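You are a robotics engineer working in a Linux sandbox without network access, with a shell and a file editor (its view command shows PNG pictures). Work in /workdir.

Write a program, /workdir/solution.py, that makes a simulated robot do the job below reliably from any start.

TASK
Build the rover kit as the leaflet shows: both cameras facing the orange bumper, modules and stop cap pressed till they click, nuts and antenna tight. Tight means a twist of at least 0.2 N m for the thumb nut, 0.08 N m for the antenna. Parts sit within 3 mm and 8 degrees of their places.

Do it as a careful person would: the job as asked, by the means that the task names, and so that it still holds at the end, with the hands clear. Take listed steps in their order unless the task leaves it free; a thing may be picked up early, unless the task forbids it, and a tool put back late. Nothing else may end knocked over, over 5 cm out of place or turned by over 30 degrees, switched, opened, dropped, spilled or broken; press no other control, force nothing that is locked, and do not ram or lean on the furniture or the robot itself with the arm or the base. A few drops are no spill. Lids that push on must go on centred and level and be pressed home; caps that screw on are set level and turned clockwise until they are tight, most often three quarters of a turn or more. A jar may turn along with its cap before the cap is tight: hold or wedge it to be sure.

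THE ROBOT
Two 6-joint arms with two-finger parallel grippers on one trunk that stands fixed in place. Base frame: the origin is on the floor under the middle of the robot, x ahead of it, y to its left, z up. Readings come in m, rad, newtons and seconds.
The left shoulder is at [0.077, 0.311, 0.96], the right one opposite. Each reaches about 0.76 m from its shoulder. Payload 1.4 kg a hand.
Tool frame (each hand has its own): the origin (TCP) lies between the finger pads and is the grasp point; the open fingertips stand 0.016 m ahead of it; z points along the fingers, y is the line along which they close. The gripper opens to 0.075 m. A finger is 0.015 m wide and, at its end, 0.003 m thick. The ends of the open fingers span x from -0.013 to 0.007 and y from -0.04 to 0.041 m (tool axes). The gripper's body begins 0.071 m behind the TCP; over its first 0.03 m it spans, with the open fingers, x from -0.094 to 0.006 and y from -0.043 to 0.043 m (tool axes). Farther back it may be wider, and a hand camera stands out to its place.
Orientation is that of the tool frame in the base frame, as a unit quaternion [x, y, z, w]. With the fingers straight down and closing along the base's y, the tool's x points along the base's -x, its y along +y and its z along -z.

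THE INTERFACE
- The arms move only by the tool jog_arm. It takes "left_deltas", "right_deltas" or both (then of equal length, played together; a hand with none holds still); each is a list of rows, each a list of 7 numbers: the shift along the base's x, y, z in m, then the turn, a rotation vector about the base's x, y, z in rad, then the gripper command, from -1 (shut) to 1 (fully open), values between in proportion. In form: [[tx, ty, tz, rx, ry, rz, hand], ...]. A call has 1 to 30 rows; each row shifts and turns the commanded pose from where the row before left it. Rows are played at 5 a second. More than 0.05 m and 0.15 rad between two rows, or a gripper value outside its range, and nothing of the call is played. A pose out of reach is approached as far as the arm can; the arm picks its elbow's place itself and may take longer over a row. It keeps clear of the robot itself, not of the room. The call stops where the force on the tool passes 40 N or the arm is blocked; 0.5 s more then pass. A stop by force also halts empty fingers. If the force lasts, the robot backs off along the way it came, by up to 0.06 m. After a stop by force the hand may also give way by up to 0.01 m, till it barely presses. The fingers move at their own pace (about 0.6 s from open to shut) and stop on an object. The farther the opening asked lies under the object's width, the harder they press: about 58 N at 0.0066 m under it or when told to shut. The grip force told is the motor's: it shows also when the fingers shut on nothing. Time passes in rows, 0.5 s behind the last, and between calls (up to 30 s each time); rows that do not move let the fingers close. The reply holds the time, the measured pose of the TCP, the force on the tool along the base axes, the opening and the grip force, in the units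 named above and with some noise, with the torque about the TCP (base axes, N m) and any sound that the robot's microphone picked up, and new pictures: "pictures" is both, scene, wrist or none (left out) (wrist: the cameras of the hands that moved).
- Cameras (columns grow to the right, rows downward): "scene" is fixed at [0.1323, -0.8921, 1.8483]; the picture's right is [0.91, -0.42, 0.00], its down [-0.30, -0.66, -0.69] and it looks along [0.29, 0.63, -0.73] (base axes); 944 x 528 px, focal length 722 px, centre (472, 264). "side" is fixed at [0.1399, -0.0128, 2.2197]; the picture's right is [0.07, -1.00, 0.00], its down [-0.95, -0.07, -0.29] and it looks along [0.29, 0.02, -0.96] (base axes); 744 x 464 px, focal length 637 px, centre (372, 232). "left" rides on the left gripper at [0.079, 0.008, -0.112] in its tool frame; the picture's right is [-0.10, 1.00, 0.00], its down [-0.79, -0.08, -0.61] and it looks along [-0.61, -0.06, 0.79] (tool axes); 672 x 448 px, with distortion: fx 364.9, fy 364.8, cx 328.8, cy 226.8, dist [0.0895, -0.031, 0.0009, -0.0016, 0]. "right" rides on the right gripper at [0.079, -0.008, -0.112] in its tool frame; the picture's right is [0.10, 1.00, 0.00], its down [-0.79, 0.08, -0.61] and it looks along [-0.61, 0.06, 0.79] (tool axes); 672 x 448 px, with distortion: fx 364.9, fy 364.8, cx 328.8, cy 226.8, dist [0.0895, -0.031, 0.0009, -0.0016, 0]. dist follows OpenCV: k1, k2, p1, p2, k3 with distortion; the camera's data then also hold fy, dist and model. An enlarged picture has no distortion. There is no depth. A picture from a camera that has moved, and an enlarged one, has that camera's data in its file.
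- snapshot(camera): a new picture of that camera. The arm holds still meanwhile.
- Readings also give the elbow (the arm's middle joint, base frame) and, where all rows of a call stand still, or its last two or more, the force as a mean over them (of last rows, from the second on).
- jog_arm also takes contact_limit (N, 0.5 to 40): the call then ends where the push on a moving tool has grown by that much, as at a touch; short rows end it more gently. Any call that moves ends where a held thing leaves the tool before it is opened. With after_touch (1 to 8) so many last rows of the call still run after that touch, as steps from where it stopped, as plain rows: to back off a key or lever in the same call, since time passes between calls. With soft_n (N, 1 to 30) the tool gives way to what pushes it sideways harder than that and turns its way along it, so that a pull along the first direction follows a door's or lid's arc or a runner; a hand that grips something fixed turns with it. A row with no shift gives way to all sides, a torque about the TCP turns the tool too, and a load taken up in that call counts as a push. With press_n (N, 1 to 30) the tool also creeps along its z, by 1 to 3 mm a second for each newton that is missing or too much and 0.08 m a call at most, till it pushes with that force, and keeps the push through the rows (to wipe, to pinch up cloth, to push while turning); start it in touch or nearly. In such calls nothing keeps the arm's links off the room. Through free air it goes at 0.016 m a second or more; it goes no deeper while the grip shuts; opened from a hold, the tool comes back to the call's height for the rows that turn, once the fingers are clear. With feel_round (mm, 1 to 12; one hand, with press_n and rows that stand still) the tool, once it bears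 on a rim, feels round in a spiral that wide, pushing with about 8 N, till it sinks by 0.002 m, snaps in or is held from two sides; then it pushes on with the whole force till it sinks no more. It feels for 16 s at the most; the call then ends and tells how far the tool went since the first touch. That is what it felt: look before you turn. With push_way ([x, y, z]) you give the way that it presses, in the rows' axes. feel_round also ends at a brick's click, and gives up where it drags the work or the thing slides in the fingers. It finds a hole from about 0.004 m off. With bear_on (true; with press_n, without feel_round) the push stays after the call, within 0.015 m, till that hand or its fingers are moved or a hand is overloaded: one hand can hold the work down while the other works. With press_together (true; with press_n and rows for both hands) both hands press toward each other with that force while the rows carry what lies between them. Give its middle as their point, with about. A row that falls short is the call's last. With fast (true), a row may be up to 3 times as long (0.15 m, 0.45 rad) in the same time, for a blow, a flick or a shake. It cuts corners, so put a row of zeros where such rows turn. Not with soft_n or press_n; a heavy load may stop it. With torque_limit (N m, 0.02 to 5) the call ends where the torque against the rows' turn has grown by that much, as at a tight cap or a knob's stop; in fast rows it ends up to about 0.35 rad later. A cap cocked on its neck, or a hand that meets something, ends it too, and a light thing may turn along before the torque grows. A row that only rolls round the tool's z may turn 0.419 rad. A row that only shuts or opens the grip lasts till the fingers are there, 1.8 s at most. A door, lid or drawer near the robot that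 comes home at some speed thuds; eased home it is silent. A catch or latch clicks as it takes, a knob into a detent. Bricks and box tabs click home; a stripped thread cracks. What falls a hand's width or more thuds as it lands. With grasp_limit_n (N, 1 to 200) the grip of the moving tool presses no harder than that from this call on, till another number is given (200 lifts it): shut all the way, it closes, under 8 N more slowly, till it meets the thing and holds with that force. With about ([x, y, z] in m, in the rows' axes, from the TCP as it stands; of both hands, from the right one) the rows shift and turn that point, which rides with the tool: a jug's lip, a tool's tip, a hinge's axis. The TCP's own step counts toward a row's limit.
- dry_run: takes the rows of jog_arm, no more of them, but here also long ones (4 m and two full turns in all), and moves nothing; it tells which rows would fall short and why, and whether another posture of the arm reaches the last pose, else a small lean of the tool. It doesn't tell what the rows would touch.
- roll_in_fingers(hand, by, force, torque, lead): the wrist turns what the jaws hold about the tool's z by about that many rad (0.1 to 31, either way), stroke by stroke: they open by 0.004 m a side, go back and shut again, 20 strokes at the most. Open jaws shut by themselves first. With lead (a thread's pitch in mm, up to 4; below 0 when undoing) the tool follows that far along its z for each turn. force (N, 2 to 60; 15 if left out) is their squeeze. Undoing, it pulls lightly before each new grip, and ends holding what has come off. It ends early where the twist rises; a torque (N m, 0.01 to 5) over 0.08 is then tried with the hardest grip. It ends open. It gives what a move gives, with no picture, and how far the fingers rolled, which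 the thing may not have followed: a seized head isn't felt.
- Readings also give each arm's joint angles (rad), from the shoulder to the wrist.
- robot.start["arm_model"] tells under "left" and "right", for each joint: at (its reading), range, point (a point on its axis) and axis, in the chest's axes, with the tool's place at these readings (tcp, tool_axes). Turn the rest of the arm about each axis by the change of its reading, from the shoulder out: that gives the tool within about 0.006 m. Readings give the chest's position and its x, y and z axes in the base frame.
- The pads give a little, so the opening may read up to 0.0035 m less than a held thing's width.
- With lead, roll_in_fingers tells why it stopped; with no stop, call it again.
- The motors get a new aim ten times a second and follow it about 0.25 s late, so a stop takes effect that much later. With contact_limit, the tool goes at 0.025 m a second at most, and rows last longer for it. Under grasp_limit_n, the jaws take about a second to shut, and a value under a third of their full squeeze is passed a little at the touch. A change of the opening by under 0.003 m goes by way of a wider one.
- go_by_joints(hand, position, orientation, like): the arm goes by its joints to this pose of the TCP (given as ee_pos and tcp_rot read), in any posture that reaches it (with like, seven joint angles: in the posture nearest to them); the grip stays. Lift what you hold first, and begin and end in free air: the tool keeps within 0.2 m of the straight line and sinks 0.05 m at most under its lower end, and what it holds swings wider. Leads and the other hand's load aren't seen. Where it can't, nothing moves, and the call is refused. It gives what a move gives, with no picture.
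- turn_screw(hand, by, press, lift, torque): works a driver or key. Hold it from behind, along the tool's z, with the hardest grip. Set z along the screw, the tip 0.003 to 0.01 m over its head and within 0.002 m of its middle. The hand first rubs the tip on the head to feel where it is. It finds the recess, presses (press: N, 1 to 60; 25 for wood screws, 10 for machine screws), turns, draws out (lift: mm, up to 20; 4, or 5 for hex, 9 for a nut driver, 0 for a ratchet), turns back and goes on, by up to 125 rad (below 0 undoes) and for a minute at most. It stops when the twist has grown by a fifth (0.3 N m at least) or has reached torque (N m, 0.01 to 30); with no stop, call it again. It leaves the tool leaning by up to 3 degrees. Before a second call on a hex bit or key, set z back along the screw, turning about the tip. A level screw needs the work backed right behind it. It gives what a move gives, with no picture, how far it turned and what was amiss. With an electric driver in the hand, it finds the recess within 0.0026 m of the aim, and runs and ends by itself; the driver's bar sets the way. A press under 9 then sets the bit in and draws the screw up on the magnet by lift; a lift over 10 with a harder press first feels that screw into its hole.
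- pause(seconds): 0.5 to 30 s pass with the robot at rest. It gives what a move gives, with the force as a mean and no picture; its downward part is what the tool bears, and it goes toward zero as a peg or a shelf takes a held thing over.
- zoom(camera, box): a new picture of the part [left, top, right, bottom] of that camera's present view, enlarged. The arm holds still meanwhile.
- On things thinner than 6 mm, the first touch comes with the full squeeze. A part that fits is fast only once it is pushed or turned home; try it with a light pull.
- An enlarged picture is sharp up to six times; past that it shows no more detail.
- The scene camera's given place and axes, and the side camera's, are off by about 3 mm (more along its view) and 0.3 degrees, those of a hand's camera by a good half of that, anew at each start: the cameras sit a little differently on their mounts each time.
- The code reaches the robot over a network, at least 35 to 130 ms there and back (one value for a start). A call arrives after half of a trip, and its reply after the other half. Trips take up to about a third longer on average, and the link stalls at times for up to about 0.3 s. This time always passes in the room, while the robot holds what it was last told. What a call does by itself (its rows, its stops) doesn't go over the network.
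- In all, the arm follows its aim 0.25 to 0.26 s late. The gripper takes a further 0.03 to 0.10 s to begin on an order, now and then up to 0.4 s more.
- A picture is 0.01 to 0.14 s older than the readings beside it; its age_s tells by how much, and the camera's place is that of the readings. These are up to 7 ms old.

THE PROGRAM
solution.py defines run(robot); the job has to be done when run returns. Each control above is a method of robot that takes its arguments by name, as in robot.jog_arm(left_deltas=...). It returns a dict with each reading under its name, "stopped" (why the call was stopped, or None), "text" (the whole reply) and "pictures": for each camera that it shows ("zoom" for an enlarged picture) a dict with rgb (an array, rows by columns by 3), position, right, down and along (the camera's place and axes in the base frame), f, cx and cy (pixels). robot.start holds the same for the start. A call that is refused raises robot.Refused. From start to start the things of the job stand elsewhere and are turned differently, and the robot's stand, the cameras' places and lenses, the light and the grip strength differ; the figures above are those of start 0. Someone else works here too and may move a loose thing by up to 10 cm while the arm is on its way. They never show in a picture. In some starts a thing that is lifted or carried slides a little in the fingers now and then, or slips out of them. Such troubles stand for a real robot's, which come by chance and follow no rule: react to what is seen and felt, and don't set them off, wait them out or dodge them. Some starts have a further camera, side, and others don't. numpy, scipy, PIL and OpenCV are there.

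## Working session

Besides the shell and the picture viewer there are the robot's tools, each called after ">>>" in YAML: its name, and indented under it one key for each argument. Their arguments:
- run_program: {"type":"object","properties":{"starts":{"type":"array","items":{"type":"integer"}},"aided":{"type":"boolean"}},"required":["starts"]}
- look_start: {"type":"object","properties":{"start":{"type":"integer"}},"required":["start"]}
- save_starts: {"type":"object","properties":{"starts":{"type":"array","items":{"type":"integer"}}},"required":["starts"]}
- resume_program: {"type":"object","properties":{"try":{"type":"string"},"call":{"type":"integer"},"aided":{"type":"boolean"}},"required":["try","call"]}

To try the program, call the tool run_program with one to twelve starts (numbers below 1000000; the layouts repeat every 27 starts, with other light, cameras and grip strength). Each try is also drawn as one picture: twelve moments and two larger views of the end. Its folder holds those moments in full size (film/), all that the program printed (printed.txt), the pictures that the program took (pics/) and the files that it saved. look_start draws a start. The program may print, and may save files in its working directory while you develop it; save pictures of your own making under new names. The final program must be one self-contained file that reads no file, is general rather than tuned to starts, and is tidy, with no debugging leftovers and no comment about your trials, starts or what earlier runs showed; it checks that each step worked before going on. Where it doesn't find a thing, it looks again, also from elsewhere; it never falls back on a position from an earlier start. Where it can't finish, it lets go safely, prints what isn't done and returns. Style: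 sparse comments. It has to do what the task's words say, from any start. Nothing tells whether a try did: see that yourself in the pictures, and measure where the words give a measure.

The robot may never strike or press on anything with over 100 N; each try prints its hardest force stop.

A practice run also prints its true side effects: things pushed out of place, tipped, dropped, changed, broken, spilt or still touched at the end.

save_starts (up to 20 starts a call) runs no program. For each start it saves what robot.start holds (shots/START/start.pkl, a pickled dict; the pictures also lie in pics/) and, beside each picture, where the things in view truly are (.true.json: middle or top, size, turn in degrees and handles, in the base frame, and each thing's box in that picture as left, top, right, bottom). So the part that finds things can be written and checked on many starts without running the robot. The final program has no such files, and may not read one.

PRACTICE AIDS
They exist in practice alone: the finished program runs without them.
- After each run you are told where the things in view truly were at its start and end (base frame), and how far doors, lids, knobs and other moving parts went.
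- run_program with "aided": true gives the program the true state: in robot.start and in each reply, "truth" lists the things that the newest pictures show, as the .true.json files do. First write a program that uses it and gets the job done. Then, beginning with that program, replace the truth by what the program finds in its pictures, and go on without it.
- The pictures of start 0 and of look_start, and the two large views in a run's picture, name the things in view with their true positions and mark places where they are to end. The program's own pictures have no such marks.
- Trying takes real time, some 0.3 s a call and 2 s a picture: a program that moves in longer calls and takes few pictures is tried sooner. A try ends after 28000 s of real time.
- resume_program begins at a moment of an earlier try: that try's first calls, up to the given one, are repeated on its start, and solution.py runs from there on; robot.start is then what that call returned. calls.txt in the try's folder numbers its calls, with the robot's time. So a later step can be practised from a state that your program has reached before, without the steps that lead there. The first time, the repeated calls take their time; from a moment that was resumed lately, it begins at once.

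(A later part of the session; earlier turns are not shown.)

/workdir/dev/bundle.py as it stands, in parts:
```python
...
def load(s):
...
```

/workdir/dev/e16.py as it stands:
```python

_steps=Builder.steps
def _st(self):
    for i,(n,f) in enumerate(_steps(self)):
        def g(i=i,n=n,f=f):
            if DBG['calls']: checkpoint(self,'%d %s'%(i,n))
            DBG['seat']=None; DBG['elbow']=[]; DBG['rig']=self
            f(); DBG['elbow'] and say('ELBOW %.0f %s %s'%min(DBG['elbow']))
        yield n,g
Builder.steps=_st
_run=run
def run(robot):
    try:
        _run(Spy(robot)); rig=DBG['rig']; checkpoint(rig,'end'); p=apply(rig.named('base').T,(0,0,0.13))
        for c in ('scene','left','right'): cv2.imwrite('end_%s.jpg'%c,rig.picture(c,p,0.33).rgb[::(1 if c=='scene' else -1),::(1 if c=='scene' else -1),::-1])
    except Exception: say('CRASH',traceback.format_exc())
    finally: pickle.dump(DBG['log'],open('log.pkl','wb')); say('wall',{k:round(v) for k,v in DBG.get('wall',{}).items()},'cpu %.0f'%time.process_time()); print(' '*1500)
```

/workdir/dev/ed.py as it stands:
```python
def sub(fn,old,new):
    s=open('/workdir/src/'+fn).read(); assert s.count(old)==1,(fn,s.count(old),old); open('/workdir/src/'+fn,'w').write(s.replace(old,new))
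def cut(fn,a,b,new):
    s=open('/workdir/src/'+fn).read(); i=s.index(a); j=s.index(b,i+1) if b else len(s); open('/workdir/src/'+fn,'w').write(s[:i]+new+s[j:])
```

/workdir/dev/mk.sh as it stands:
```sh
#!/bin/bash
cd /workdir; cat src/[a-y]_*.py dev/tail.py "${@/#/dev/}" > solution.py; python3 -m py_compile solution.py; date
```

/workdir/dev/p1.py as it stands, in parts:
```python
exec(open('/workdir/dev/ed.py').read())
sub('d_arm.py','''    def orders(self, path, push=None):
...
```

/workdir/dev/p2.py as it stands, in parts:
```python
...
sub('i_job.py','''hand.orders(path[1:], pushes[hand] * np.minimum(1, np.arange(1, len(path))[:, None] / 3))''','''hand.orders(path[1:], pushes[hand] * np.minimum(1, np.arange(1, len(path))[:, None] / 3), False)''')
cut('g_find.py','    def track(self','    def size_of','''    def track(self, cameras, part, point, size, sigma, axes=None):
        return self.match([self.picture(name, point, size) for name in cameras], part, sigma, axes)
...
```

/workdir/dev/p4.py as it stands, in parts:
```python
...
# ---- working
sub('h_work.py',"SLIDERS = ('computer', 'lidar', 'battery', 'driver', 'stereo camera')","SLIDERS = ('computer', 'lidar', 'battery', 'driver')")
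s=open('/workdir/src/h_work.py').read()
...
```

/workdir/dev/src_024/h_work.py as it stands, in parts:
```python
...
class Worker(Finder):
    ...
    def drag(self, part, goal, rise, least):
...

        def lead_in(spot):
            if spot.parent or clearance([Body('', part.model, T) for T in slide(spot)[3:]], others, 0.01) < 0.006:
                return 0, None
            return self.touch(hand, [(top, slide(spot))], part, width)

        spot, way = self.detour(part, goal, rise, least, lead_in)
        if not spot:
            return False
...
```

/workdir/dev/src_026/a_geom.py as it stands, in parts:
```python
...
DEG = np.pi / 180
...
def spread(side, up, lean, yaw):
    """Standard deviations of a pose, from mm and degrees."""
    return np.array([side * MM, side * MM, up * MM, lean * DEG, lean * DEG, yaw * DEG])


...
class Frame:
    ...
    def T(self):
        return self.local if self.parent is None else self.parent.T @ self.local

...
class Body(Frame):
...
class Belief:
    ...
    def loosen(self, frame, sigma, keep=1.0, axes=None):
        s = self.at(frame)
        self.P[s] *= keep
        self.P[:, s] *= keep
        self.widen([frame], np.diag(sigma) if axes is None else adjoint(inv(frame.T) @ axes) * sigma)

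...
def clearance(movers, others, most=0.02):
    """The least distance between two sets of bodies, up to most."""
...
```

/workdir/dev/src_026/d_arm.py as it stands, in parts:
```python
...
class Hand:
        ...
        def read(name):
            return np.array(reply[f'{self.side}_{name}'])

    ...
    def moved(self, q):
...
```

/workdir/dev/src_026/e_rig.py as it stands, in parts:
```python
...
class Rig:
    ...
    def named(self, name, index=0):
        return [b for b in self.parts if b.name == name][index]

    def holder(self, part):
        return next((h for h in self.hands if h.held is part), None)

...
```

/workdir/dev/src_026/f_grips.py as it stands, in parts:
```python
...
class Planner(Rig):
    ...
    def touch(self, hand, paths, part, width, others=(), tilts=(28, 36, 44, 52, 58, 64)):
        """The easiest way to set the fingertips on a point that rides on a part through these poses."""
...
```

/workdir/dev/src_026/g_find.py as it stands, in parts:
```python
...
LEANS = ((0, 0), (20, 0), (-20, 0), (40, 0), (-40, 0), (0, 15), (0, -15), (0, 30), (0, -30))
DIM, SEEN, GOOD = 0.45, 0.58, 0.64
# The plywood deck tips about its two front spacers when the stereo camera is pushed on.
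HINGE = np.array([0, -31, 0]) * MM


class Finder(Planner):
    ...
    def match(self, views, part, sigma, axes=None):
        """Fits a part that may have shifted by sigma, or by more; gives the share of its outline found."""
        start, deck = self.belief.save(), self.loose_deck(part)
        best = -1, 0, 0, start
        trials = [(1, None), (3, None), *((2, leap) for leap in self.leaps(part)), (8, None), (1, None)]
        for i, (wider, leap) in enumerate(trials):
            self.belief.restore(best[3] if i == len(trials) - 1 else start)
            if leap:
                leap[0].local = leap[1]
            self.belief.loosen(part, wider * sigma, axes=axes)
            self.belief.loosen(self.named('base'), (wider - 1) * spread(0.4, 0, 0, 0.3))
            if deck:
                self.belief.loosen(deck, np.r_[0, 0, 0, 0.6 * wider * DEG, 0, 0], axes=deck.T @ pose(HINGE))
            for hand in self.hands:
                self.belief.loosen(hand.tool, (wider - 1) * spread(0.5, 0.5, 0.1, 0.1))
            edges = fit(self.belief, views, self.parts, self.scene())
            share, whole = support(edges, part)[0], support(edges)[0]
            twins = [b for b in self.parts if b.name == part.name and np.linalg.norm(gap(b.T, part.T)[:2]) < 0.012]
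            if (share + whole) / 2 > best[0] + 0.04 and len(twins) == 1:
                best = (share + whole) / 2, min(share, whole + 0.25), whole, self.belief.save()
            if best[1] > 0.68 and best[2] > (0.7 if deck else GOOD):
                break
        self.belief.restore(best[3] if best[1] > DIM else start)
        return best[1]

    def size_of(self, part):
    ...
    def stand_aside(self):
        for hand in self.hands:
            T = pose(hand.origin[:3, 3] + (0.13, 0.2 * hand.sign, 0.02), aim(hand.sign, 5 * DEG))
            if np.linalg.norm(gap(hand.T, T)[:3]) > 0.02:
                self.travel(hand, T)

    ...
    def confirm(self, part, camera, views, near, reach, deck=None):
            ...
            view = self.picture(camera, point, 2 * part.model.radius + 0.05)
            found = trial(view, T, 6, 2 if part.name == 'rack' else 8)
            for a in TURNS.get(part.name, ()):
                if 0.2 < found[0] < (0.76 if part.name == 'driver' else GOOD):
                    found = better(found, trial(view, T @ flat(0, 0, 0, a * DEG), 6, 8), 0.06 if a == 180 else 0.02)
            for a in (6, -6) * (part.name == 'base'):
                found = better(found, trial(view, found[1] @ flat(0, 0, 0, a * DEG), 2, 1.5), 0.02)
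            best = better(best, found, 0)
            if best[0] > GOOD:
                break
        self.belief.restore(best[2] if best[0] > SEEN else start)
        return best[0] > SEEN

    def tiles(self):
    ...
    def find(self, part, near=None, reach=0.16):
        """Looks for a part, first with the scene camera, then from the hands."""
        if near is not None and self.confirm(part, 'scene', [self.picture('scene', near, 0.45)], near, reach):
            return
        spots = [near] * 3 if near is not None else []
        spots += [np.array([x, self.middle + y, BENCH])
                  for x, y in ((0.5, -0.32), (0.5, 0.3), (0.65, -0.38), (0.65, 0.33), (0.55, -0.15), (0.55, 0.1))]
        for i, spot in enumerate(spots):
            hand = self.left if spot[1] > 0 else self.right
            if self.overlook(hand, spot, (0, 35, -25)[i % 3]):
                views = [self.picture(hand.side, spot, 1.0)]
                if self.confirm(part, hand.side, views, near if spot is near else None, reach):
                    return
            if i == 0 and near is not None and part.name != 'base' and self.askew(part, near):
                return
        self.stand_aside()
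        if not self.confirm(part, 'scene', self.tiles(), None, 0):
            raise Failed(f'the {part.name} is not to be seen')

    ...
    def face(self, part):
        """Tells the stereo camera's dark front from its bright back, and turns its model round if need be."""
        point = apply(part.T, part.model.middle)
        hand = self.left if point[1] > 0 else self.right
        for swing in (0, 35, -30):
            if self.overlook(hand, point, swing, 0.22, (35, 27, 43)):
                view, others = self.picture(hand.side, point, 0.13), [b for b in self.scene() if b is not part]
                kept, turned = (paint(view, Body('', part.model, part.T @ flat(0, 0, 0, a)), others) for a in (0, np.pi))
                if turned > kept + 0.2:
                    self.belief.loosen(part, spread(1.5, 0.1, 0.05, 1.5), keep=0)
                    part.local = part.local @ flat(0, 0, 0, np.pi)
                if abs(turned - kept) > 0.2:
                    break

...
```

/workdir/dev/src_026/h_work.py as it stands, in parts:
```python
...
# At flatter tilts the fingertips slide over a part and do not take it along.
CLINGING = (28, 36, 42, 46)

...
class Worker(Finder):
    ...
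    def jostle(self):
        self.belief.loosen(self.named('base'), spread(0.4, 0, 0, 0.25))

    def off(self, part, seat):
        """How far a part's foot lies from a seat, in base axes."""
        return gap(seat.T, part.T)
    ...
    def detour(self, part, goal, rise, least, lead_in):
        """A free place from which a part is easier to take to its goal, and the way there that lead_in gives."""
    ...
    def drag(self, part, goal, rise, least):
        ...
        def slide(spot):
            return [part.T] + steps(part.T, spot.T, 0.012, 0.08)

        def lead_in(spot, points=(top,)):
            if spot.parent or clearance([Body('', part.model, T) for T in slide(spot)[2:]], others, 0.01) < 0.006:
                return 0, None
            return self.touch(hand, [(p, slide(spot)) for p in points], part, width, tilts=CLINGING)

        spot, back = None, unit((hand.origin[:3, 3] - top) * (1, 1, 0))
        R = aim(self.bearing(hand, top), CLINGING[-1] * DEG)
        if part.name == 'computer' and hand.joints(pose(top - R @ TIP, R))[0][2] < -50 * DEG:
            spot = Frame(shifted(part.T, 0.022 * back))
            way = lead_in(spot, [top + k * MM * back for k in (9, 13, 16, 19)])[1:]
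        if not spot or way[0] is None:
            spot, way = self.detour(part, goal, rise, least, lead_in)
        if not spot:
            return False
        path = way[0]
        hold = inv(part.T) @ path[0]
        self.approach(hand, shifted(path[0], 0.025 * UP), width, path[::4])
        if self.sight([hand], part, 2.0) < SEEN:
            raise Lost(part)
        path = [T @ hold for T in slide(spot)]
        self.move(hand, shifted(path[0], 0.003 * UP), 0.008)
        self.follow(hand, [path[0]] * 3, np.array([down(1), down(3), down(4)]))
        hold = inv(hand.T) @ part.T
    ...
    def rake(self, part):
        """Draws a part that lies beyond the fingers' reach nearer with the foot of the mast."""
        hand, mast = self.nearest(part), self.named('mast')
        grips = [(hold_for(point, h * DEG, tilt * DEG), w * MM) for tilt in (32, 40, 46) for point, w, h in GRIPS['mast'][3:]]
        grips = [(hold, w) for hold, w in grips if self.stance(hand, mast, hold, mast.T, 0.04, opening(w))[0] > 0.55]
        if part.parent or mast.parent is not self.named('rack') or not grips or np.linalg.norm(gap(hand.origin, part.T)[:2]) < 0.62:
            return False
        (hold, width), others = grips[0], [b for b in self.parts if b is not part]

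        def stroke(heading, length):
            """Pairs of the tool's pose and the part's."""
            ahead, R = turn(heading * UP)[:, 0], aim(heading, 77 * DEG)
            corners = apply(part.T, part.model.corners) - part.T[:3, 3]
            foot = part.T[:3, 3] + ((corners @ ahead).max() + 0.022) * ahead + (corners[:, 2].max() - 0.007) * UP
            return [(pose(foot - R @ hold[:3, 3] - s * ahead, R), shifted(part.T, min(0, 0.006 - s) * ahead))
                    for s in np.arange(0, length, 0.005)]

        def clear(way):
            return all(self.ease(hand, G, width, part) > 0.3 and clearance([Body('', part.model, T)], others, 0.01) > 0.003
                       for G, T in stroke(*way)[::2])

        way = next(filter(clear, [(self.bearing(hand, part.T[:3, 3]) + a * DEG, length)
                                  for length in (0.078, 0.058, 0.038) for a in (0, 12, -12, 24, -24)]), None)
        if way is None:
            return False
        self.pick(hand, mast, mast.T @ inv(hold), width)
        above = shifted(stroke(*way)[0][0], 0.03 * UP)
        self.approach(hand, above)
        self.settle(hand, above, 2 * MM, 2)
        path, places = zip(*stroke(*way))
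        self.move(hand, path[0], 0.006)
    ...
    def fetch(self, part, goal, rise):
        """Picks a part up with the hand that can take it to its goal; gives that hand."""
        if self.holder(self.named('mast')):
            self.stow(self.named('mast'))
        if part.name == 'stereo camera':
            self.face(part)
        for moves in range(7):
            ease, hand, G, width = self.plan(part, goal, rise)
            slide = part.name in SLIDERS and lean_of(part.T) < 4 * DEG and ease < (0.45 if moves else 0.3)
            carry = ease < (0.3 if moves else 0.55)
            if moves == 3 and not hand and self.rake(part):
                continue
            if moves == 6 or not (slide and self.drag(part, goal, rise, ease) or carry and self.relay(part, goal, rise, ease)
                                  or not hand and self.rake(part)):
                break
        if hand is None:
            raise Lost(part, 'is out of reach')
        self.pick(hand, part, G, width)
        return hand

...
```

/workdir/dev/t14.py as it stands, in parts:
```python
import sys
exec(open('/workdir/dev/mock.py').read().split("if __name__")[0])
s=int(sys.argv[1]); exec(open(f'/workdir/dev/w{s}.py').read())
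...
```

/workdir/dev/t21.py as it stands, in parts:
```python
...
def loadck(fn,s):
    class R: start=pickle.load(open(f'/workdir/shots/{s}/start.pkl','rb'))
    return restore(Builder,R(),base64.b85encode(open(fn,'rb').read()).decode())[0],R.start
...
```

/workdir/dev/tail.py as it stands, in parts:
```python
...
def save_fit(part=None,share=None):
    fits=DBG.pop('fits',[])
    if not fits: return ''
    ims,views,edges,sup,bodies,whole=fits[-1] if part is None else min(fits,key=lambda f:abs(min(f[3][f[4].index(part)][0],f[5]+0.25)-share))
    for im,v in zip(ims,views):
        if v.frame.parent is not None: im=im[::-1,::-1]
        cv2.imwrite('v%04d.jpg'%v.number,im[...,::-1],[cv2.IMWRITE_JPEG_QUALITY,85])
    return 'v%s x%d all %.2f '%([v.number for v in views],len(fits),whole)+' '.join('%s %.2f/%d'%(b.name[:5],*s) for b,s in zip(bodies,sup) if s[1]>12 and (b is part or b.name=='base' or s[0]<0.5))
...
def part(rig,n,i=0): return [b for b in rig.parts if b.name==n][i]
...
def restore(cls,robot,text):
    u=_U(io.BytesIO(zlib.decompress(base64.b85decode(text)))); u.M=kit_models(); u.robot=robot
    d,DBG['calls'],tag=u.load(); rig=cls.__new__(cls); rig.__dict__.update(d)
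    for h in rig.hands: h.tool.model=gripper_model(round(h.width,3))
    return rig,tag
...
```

View /tmp/m.jpg

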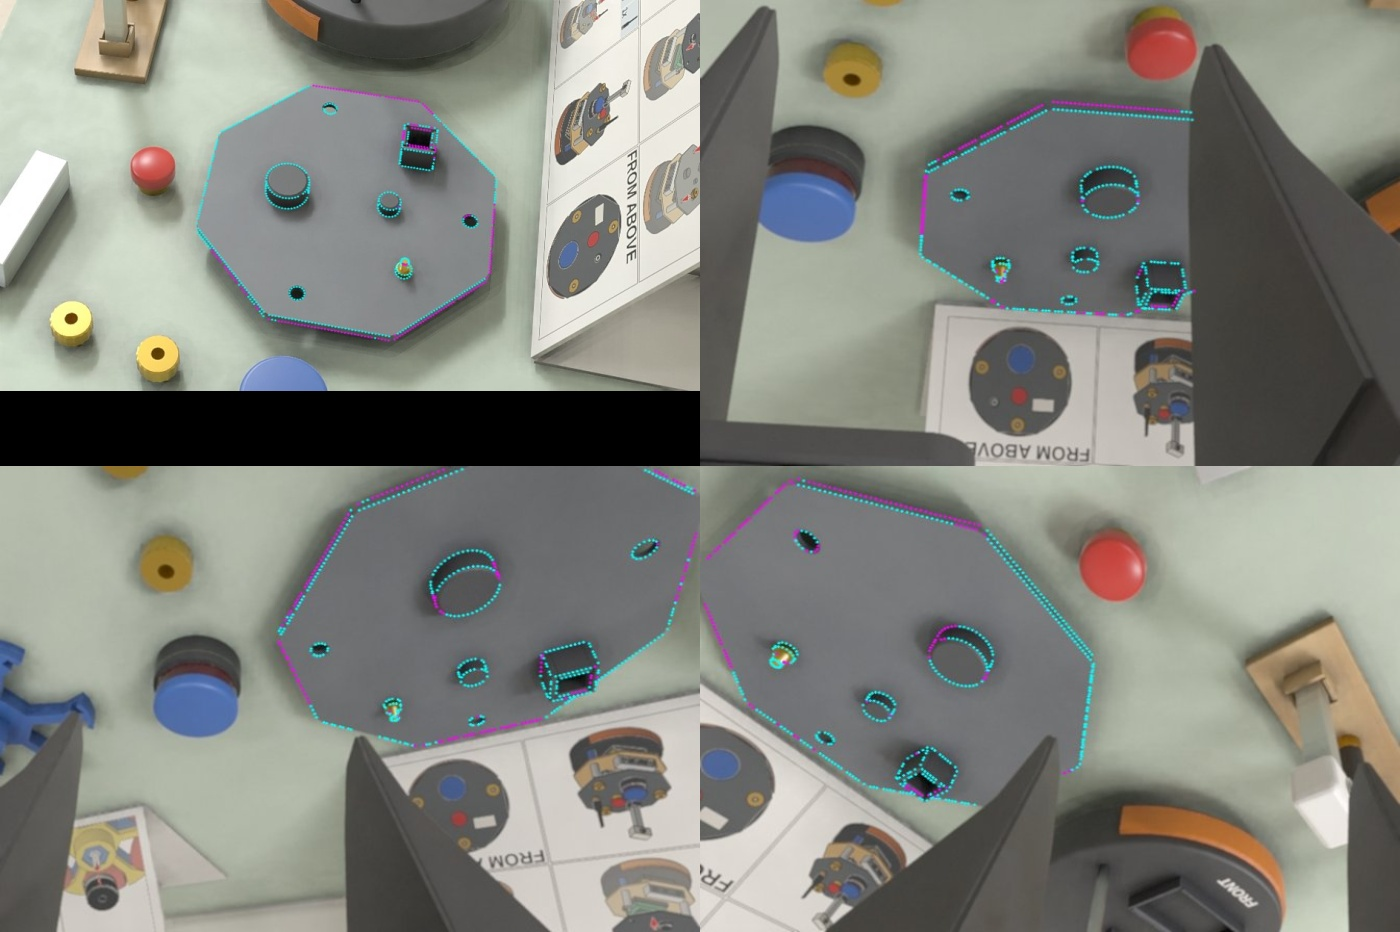

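```bash
cd /workdir; cat > /tmp/e.py <<'E'
exec(open('/workdir/dev/ed.py').read())
sub('h_work.py','CLINGING = (28, 36, 42, 46)','CLINGING = (28, 36, 42)')
cut('h_work.py','''        def lead_in(spot, points''','''        if not spot:
            return False
        path = way[0]''','''        def lead_in(spot):
            if spot.parent or clearance([Body('', part.model, T) for T in slide(spot)[2:]], others, 0.01) < 0.006:
                return 0, None
            return self.touch(hand, [(top, slide(spot))], part, width, tilts=CLINGING)

        spot, way = self.detour(part, goal, rise, least, lead_in)
''')
sub('h_work.py',"for tilt in (32, 40, 46) for point","for tilt in (32, 40, 46, 52) for point")
sub('h_work.py',"for length in (0.078, 0.058, 0.038)","for length in (0.088, 0.063, 0.038)")
sub('h_work.py',"min(0, 0.006 - s)","min(0, 0.01 - s)")
sub('h_work.py','''        self.belief.loosen(self.named('base'), spread(0.4, 0, 0, 0.25))
''','''        self.belief.loosen(self.named('base'), spread(0.4, 0, 0, 0.25))
        if self.holder(self.named('mast')):
            self.belief.loosen(self.named('rack'), spread(1, 0, 0, 0.5))
''')
sub('h_work.py','''            if moves == 3 and not hand and self.rake(part):
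                continue
''','')
sub('g_find.py','turned > kept + 0.2:','turned > kept + 0.12:')
sub('g_find.py','abs(turned - kept) > 0.2:','abs(turned - kept) > 0.12:')
sub('g_find.py','''DIM, SEEN, GOOD = 0.45, 0.58, 0.64
''','''DIM, SEEN, GOOD = 0.45, 0.58, 0.64
# The grey deck hardly stands out against its own shadow, so less of its outline has to show.
FAINT = {'top deck': 1.22}
''')
sub('g_find.py','''        self.belief.restore(best[3] if best[1] > DIM else start)
        return best[1]
''','''        share = best[1] * FAINT.get(part.name, 1)
        self.belief.restore(best[3] if share > DIM else start)
        return share
''')
sub('g_find.py','''            if best[0] > GOOD:
                break
        self.belief.restore(best[2] if best[0] > SEEN else start)
        return best[0] > SEEN
''','''            if best[0] * FAINT.get(part.name, 1) > GOOD:
                break
        seen = best[0] * FAINT.get(part.name, 1) > SEEN
        self.belief.restore(best[2] if seen else start)
        return seen
''')
E
python3 /tmp/e.py
sed -i 's/abs(min(f\[3\]\[f\[4\].index(part)\]\[0\],f\[5\]+0.25)-share)/abs(min(f[3][f[4].index(part)][0],f[5]+0.25)-share\/FAINT.get(part.name,1))/' dev/tail.py
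cat > dev/t53.py <<'E'
exec(open('/workdir/dev/t47.py').read().split("if __name__")[0])
K={}
for d in sorted(glob.glob('/workdir/runs/02[3458]_*')):
    s=int(d.split('start')[1]); f=sorted(glob.glob(d+'/ck_*.pkl'))
    if len(f)<3 or not os.path.exists(f'/workdir/shots/{s}'): continue
    rig=loadck(f[-1],s)[0]
    K[s%27]=[(h.root.local.tolist(),h.flange.offsets.tolist()) for h in rig.hands]
json.dump(K,open('/workdir/dev/kin.json','w')); print(sorted(K))
for k in sorted(K): print(k,[(np.round((np.array(r)[:3,3]-(0.06,0.3*g,0.96))*1000),np.round(np.array(o)/DEG,1)) for (r,o),g in zip(K[k],(1,-1))][0])
E
OMP_NUM_THREADS=1 python3 dev/t53.py
python3 - <<'E'
s=open('/workdir/dev/mock.py').read()
s=s.replace("    self.stand_aside()\nFinder.survey","""    self.middle=self.named('base').T[1,3]
    for h,(r,o) in zip(self.hands,json.load(open('/workdir/dev/kin.json')).get(str(N),[])): h.root.local=np.array(r); h.flange.offsets=np.array(o); h.moved(h.q)
    self.stand_aside()
Finder.survey""")
open('/workdir/dev/mock.py','w').write(s)
E
(time timeout 570 dev/mockall.sh 20 23 5 25 4 18 6 9 13 22); dev/ms.sh 20 23 5 25 4 18 6 9 13 22
```

```text
[0, 1, 2, 3, 4, 5, 6, 7, 8, 9, 10, 11, 12, 13, 14, 15, 16, 17, 18, 19, 20, 21, 22, 23, 24, 25, 26]
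0 (array([-2.,  3.,  0.]), array([ 0.4,  0.7,  0.1,  0.3, -1.6, -1.3]))
1 (array([-12.,   5.,   3.]), array([ 0.4,  0.5, -0.2, -2.2, -1.7, -4.2]))
2 (array([4., 6., 0.]), array([ 0.7,  0.3,  0. ,  1.7, -3.2, -1.7]))
3 (array([6., 4., 2.]), array([-0.1,  1.1,  0. ,  0.7, -0.5, -6.7]))
4 (array([-7.,  6.,  1.]), array([ 0.1,  0.8, -0. , -1.3, -1.1, -1.3]))
5 (array([9., 1., 1.]), array([-0.1,  0.9, -0.1,  1.6,  0.5,  2.5]))
6 (array([-1.,  1., -1.]), array([-0.3,  0.1, -0.3,  0.6,  0.6,  0.4]))
7 (array([-2.,  1.,  1.]), array([-0.2,  0.6,  0.2, -0.3,  0.1,  4.5]))
8 (array([-5.,  2.,  3.]), array([-0.3,  0.4,  0.4, -2. ,  0.8, -1.6]))
9 (array([-4.,  0.,  2.]), array([-0.4,  0.9,  0. , -0.9,  1.8,  2.3]))
10 (array([-17.,   1.,   3.]), array([-0.8,  1. , -0.2, -3.3,  2.5, -0.3]))
11 (array([-17.,  -2.,   1.]), array([-0.2,  1. , -0.7, -3. ,  0.8, -0.5]))
12 (array([ 3., -2., -0.]), array([-0.4,  0.8, -0.1,  0.6,  1.8, -2.9]))
13 (array([ 1., -4., -1.]), array([0.2, 0.7, 0.3, 1.2, 0.5, 2.9]))
14 (array([-4., -4.,  1.]), array([-0.5,  0.9, -0.1, -0.3,  2.5,  3.4]))
15 (array([ 5., -2., -1.]), array([-0.4,  1.2, -0.1,  2.4,  2. ,  3.1]))
16 (array([ 8.,  0., -0.]), array([-0. ,  0.7, -0.1,  2. , -0.6, -1.4]))
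17 (array([7., 3., 1.]), array([ 0.3,  0.3,  0. ,  1.5, -1.9, -2.4]))
18 (array([-4.,  3.,  1.]), array([-0.4,  0.7, -0.1,  0.1,  0.2,  1.6]))
19 (array([18., -1., -4.]), array([-0.3,  0.7, -0.4,  4. ,  1.3,  1.7]))
20 (array([-13.,   1.,   1.]), array([-0.1,  0.6, -0.5, -1.3,  0.1, -1.9]))
21 (array([-4.,  3.,  3.]), array([ 0.3,  0.8,  0.1, -1.1, -1.4, -0.2]))
22 (array([13.,  6., -0.]), array([ 0. ,  0.8,  0.1,  3.4, -1.1, -0.1]))
23 (array([11., -2., -1.]), array([-0.4,  1. , -0.7,  2.8,  1.1,  0.8]))
24 (array([-4., -3.,  3.]), array([ 0.3,  1.3,  0. , -0.6, -1.5,  1.8]))
25 (array([-4.,  2.,  1.]), array([ 0.1,  1.1, -0.3, -0.2, -0.9, -1. ]))
26 (array([ 4.,  1., -1.]), array([-0.1,  0.9, -0.3,  2.3,  1.5, -0.2]))
######## 20
| 1bas e-44(shift_base) | 2dri 1.00 l t44 h10 e-30(rise) | 3bat 1.00 l t44 h6 e-2(rise) | 4sho 0.72 l t55 h-18 e-48(align) | 5sho 0.82 l t44 h-23 e-23(align) | 6sho 0.81 l t44 h-29 e-29(align) | 7ply 0.37 l t52 h-0 > RELAY e-17(pick) | 8ste > FACE -97 -> -97 0.98 r t44 h82 > LEVEL e-36(rise) | 9tur e-19(shift_base) | 10com 0.10 > DRAG > RELAY > RAKE > STOW 0.10 > DRAG 0.90 l t48 h-53 e-44(pick) | 11lon 0.85 l t44 h-21 e-40(align) | 12lon 0.81 r t55 h13 e-42(align) | 13lon 0.83 l t44 h-41 e-1(align) | 14top 0.95 r t44 h7 e-49(rise) | 15nut 0.18 r t66 h31 > RELAY > SET_DOWN 1.00 l t44 h-26 > SCREW ARC l 13 30..-66 t56 ARC r 1 12..12 t68 e-41(rise) | 16nut 0.92 r t52 h-6 > SCREW ARC l 3 1..-15 t56 ARC r 8 67..11 t68 e-46(align) | 17nut 1.00 r t44 h0 > SCREW ARC l 19 45..-99 t60 ARC r 16 99..-21 t64 e-40(rise) | 18sto 0.92 r t52 h9 e-51(rise) | 19lid 0.10 > RELAY > RAKE > STOW 0.92 r t52 h-5 e-39(pick) | 20ant 0.92 l t52 h-44 > SCREW ARC l 9 10..-54 t56 ARC r 6 56..16 t64 e-48(rise) | 21mas 0.96 l t48 h-86 e-39(pick) ==== end 
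######## 23
| 1bas e-40(shift_base) | 2dri 1.00 l t44 h-30 e-31(rise) | 3bat 1.00 l t44 h3 e-3(rise) | 4sho 0.72 l t55 h-9 e-51(align) | 5sho 0.82 l t44 h-15 e-24(align) | 6sho 0.81 l t44 h-20 e-23(align) | 7ply 0.37 l t52 h-0 > RELAY e-18(pick) | 8ste > FACE -101 -> -101 0.98 r t44 h79 > LEVEL e-44(rise) | 9tur e-20(shift_base) | 10com 0.10 > DRAG > RELAY > RAKE > STOW 0.10 > DRAG 1.00 l t44 h-53 e-35(pick) | 11lon 0.86 l t44 h-25 e-42(align) | 12lon 0.82 l t58 h-30 e-42(align) | 13lon 0.83 l t44 h-34 e-2(align) | 14top 1.00 r t44 h-19 e-44(align) | 15nut 0.10 > RELAY > SET_DOWN 1.00 l t44 h-25 > SCREW ARC l 13 31..-65 t56 ARC r 0 e-46(rise) | 16nut 0.88 r t55 h-10 > SCREW ARC l 3 18..2 t68 ARC r 8 62..6 t68 e-46(align) | 17nut 1.00 r t44 h-2 > SCREW ARC l 19 46..-98 t60 ARC r 16 97..-23 t68 e-44(rise) | 18sto 0.88 l t55 h-22 e-47(pick) | 19lid 1.00 r t44 h-5 e-43(rise) | 20ant 0.92 l t52 h-38 > SCREW ARC l 8 7..-49 t56 ARC r 4 43..19 t64 e-46(rise) | 21mas 1.00 l t44 h-87 e-30(rise) ==== end 
######## 5
| 1bas e-28(shift_base) | 2dri 1.00 l t44 h11 e-27(rise) | 3bat 1.00 l t44 h8 e-0(rise) | 4sho 0.75 r t55 h17 e-42(align) | 5sho 0.82 l t44 h-18 e-20(align) | 6sho 0.81 l t44 h-23 e-20(align) | 7ply 0.37 l t52 h3 > RELAY e-12(align) | 8ste > FACE -101 -> -101 0.98 r t44 h79 > LEVEL e-24(rise) | 9tur e-16(shift_base) | 10com 0.10 > DRAG > RELAY > RAKE > STOW 0.10 > DRAG 0.80 l t36 h-77 e-48(pick) | 11lon 0.85 l t44 h-28 e-35(align) | 12lon 0.83 r t58 h16 e-22(align) | 13lon 0.83 l t44 h-36 e0(align) | 14top 1.00 r t44 h-5 e-34(align) | 15nut 0.31 r t62 h28 > RELAY > SET_DOWN 1.00 l t44 h-26 > SCREW ARC l 14 35..-69 t56 ARC r 2 12..4 t68 e-46(rise) | 16nut 0.96 r t48 h-2 > SCREW ARC l 3 -19..-35 t50 ARC r 10 78..6 t68 e-44(align) | 17nut 1.00 r t44 h-9 > SCREW ARC l 19 45..-99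 t50 ARC r 17 106..-22 t68 e-42(rise) | 18sto 0.92 r t48 h11 e-48(align) | 19lid 1.00 r t44 h-5 e-25(rise) | 20ant 0.96 l t48 h-52 > SCREW ARC l 9 11..-53 t56 ARC r 7 63..15 t64 e-49(rise) | 21mas 1.00 l t44 h-85 e-28(pick) ==== end 
######## 25
| 1bas e-13(shift_base) | 2dri 1.00 l t44 h-21 e-37(rise) | 3bat 1.00 l t44 h18 e-6(rise) | 4sho 0.72 r t58 h14 e-49(align) | 5sho 0.82 l t44 h-20 e-27(align) | 6sho 0.81 l t44 h-25 e-33(align) | 7ply 0.37 l t52 h3 > RELAY e-18(align) | 8ste > FACE -79 -> -79 0.73 r t44 h101 > LEVEL e-54(rise) | 9tur e-20(shift_base) | 10com 0.10 > DRAG > RELAY > RAKE > STOW 0.10 > DRAG 0.73 l t52 h-58 e-52(pick) | 11lon 0.85 l t44 h-30 e-47(align) | 12lon 0.83 r t58 h14 e-32(align) | 13lon 0.83 l t44 h-39 e-5(align) | 14top 1.00 r t44 h2 e-48(align) | 15nut 0.10 > RELAY > SET_DOWN 1.00 l t44 h-27 > SCREW ARC l 12 26..-62 t56 ARC r 1 11..11 t68 e-41(rise) | 16nut 0.92 r t52 h-9 > SCREW ARC l 2 -8..-16 t56 ARC r 9 69..5 t68 e-44(align) | 17nut 1.00 r t44 h-2 > SCREW ARC l 18 40..-96 t56 ARC r 16 97..-23 t64 e-42(rise) | 18sto 0.92 r t52 h4 e-47(rise) | 19lid 1.00 r t44 h-3 e-33(rise) | 20ant 0.92 l t52 h-43 > SCREW ARC l 7 2..-46 t56 ARC r 6 54..14 t64 e-47(rise) | 21mas 1.00 l t44 h-91 e-41(pick) ==== end 
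######## 4
| 1bas e-37(shift_base) | 2dri 1.00 l t44 h4 e-40(rise) | 3bat 1.00 l t44 h-12 e-8(rise) | 4sho 0.72 r t58 h15 e-47(align) | 5sho 0.82 l t44 h-19 e-30(align) | 6sho 0.81 l t44 h-25 e-36(align) | 7ply 0.37 l t52 h-0 > RELAY e-20(align) | 8ste > FACE -79 -> -79 0.41 r t44 h101 > RELAY > SET_DOWN 0.98 r t44 h83 > LEVEL e-32(rise) | 9tur e-22(shift_base) | 10com 0.10 > DRAG > RELAY > RAKE > STOW 0.10 > DRAG 0.77 l t44 h-68 e-47(pick) | 11lon 0.85 l t44 h-30 e-50(align) | 12lon 0.83 r t58 h14 e-31(align) | 13lon 0.83 l t44 h-38 e-7(align) | 14top 1.00 r t44 h5 e-46(rise) | 15nut 0.29 r t66 h28 > RELAY > SET_DOWN 1.00 l t44 h-27 > SCREW ARC l 12 26..-62 t56 ARC r 1 11..11 t68 e-45(rise) | 16nut 0.92 r t52 h-7 > SCREW ARC l 1 8..8 t68 ARC r 9 69..5 t68 e-43(rise) | 17nut 1.00 r t44 h-4 > SCREW ARC l 18 40..-96 t56 ARC r 16 97..-23 t64 e-46(rise) | 18sto 0.92 r t52 h6 e-45(rise) | 19lid 0.92 r t52 h-4 e-42(pick) | 20ant 0.92 l t52 h-42 > SCREW ARC l 6 -2..-42 t56 ARC r 6 54..14 t64 e-47(align) | 21mas 0.93 l t44 h-88 e-43(pick) ==== end 
######## 18
| 1bas e-45(shift_base) | 2dri 1.00 l t44 h-22 e-31(rise) | 3bat 1.00 l t44 h-6 e-3(rise) | 4sho 0.72 l t55 h-13 e-49(align) | 5sho 0.82 l t44 h-19 e-25(align) | 6sho 0.81 l t44 h-24 e-22(align) | 7ply 0.37 l t52 h-0 > RELAY e-14(align) | 8ste > FACE -69 -> -69 0.10 > RELAY > SET_DOWN 0.85 r t44 h93 > LEVEL e-51(align) | 9tur e-20(shift_base) | 10com 0.10 > DRAG 0.77 l t44 h-54 e-47(pick) | 11lon 0.85 l t44 h-29 e-39(align) | 12lon 0.83 r t58 h16 e-41(align) | 13lon 0.83 l t44 h-38 e-2(align) | 14top 0.96 r t48 h5 e-47(align) | 15nut 0.10 > RELAY > SET_DOWN 1.00 l t44 h-27 > SCREW ARC l 13 29..-67 t56 ARC r 0 e-42(rise) | 16nut 0.88 r t55 h-8 > SCREW ARC l 2 -4..-12 t56 ARC r 8 62..6 t68 e-46(align) | 17nut 1.00 r t44 h-12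 > SCREW ARC l 19 44..-100 t60 ARC r 15 94..-18 t64 e-42(rise) | 18sto 0.88 r t55 h3 e-47(rise) | 19lid 0.10 > RELAY > RAKE > STOW 0.88 r t55 h-5 e-52(rake) | 20ant 0.92 l t52 h-42 > SCREW ARC l 9 9..-55 t56 ARC r 4 43..19 t64 e-49(rise) | 21mas 1.00 l t44 h-87 e-31(pick) ==== end 
######## 6
| 1bas e-24(shift_base) | 2dri 1.00 l t44 h4 e-31(rise) | 3bat 1.00 l t44 h-14 e-3(rise) | 4sho 0.72 l t55 h-17 e-51(align) | 5sho 0.82 l t44 h-22 e-25(align) | 6sho 0.81 l t44 h-28 e-23(align) | 7ply 0.37 l t52 h-0 > RELAY e-15(align) | 8ste > FACE -90 -> -90 0.98 r t44 h90 > LEVEL e-37(rise) | 9tur e-16(shift_base) | 10com 0.10 > DRAG 0.91 l t40 h-82 e-39(drag) | 11lon 0.85 l t44 h-32 e-39(align) | 12lon 0.83 r t55 h12 e-48(align) | 13lon 0.83 l t44 h-40 e-2(align) | 14top 1.00 r t44 h-37 e-40(pick) | 15nut 0.30 r t66 h-36 > RELAY > SET_DOWN 1.00 l t44 h-27 > SCREW ARC l 13 30..-66 t56 ARC r 1 12..12 t68 e-41(rise) | 16nut 0.85 r t52 h7 > SCREW ARC l 2 -4..-12 t56 ARC r 8 66..10 t68 e-50(align) | 17nut 1.00 r t44 h-5 > SCREW ARC l 19 44..-100 t60 ARC r 16 98..-22 t68 e-42(rise) | 18sto 0.92 r t52 h1 e-52(rise) | 19lid 1.00 r t44 h-5 e-36(rise) | 20ant 0.92 l t52 h-44 > SCREW ARC l 9 10..-54 t56 ARC r 5 51..19 t64 e-49(rise) | 21mas 0.96 l t48 h-87 e-36(pick) ==== end 
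######## 9
| 1bas e-36(shift_base) | 2dri 0.94 l t44 h-7 e-52(rise) | 3bat 1.00 l t44 h28 e-14(rise) | 4sho 0.72 r t66 h14 e-36(pick) | 5sho 0.82 l t44 h-15 e-37(align) | 6sho 0.81 l t44 h-20 e-38(align) | 7ply 0.37 l t52 h-7 > RELAY e-27(align) | 8ste > FACE -82 -> -82 0.68 r t44 h98 > LEVEL e-50(rise) | 9tur e-35(shift_base) | 10com 0.10 > DRAG 1.00 l t44 h-50 e-45(drag) | 11lon 0.82 l t48 h-26 e-47(align) | 12lon 0.83 r t58 h15 e-38(align) | 13lon 0.83 l t44 h-35 e-12(align) | 14top 0.96 r t48 h-3 e-44(align) | 15nut 0.10 > RELAY > SET_DOWN 0.96 l t48 h-26 > SCREW ARC l 11 10..-70 t68 ARC r 1 10..10 t68 e-43(rise) | 16nut 0.66 r t52 h-9 > SCREW ARC l 1 5..5 t68 ARC r 8 65..9 t68 e-53(align) | 17nut 1.00 r t44 h-1 > SCREW ARC l 18 41..-95 t68 ARC r 16 96..-24 t68 e-43(rise) | 18sto 0.88 r t55 h7 e-44(rise) | 19lid 1.00 r t44 h-7 e-39(rise) | 20ant 0.86 l t55 h-39 > SCREW ARC l 6 -1..-41 t56 ARC r 5 49..17 t64 e-52(g) | 21mas 0.99 l t44 h-92 e-45(rise) ==== end 
######## 13
| 1bas e-46(shift_base) | 2dri 1.00 l t44 h-5 e-34(rise) | 3bat 1.00 l t44 h12 e-5(rise) | 4sho 0.71 r t66 h14 e-42(align) | 5sho 0.82 l t44 h-20 e-26(align) | 6sho 0.81 l t44 h-25 e-33(align) | 7ply 0.37 l t52 h1 > RELAY e-26(pick) | 8ste > FACE -95 -> -95 0.98 r t44 h85 > LEVEL e-48(rise) | 9tur e-22(shift_base) | 10com 0.10 > DRAG 0.80 l t36 h-69 e-47(drag) | 11lon 0.85 l t44 h-30 e-42(align) | 12lon 0.81 r t58 h13 e-49(align) | 13lon 0.83 l t44 h-38 e-3(align) | 14top 0.92 r t52 h-0 e-42(rise) | 15nut 0.10 > RELAY > SET_DOWN 1.00 l t44 h-26 > SCREW ARC l 13 31..-65 t56 ARC r 0 e-44(rise) | 16nut 0.53 r t55 h-6 > RELAY > SET_DOWN 0.85 r t58 h11 > SCREW ARC l 3 17..1 t68 ARC r 7 58..10 t68 e-44(align) | 17nut 1.00 r t44 h-4 > SCREW ARC l 19 46..-98 t64 ARC r 15 94..-18 t68 e-43(rise) | 18sto 0.85 r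 t58 h-1 e-47(rise) | 19lid 1.00 r t44 h-4 e-50(rise) | 20ant 0.92 l t52 h-42 > SCREW ARC l 8 7..-49 t56 ARC r 0 e-45(rise) | 21mas 1.00 l t44 h-89 e-40(pick) ==== end 
######## 22
| 1bas e-35(shift_base) | 2dri 0.96 l t40 h31 e-38(rise) | 3bat 1.00 l t44 h-12 e-1(rise) | 4sho 0.72 l t55 h-9 e-45(align) | 5sho 0.82 l t44 h-15 e-21(align) | 6sho 0.81 l t44 h-20 e-25(align) | 7ply 0.37 l t52 h3 > RELAY e-12(align) | 8ste > FACE -72 -> -72 0.28 r t40 h108 > RELAY > SET_DOWN 0.98 r t44 h90 > LEVEL e-40(rise) | 9tur e-12(shift_base) | 10com 0.10 > DRAG 1.00 l t44 h-57 e-43(drag) | 11lon 0.85 l t44 h-26 e-36(align) | 12lon 0.83 r t58 h5 e-38(align) | 13lon 0.83 l t44 h-35 e-1(align) | 14top 1.00 r t44 h-23 e-40(align) | 15nut 0.70 l t66 h-47 > SCREW ARC l 13 30..-66 t56 ARC r 1 11..11 t68 e-51(pick) | 16nut 0.68 r t52 h-10 > SCREW ARC l 3 0..-16 t56 ARC r 8 66..10 t68 e-53(align) | 17nut 1.00 r t44 h-6 > SCREW ARC l 19 44..-100 t60 ARC r 16 97..-23 t68 e-45(rise) | 18sto 0.92 l t52 h-20 e-44(pick) | 19lid 0.86 r t52 h-5 e-49(pick) | 20ant 0.96 l t48 h-64 > SCREW ARC l 9 10..-54 t56 ARC r 5 50..18 t64 e-51(rise) | 21mas 1.00 l t44 h-94 e-26(rise) ==== end 
real	5m40.682s
user	10m53.264s
sys	0m6.425s
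```

```bash
cd /workdir; dev/mk.sh e16.py; rm -rf dev/src_029; cp -r src dev/src_029; df -h /workdir | tail -1
```

```text
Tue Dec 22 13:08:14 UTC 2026
/dev/vda        252G  3.2G   79G   4% /
```

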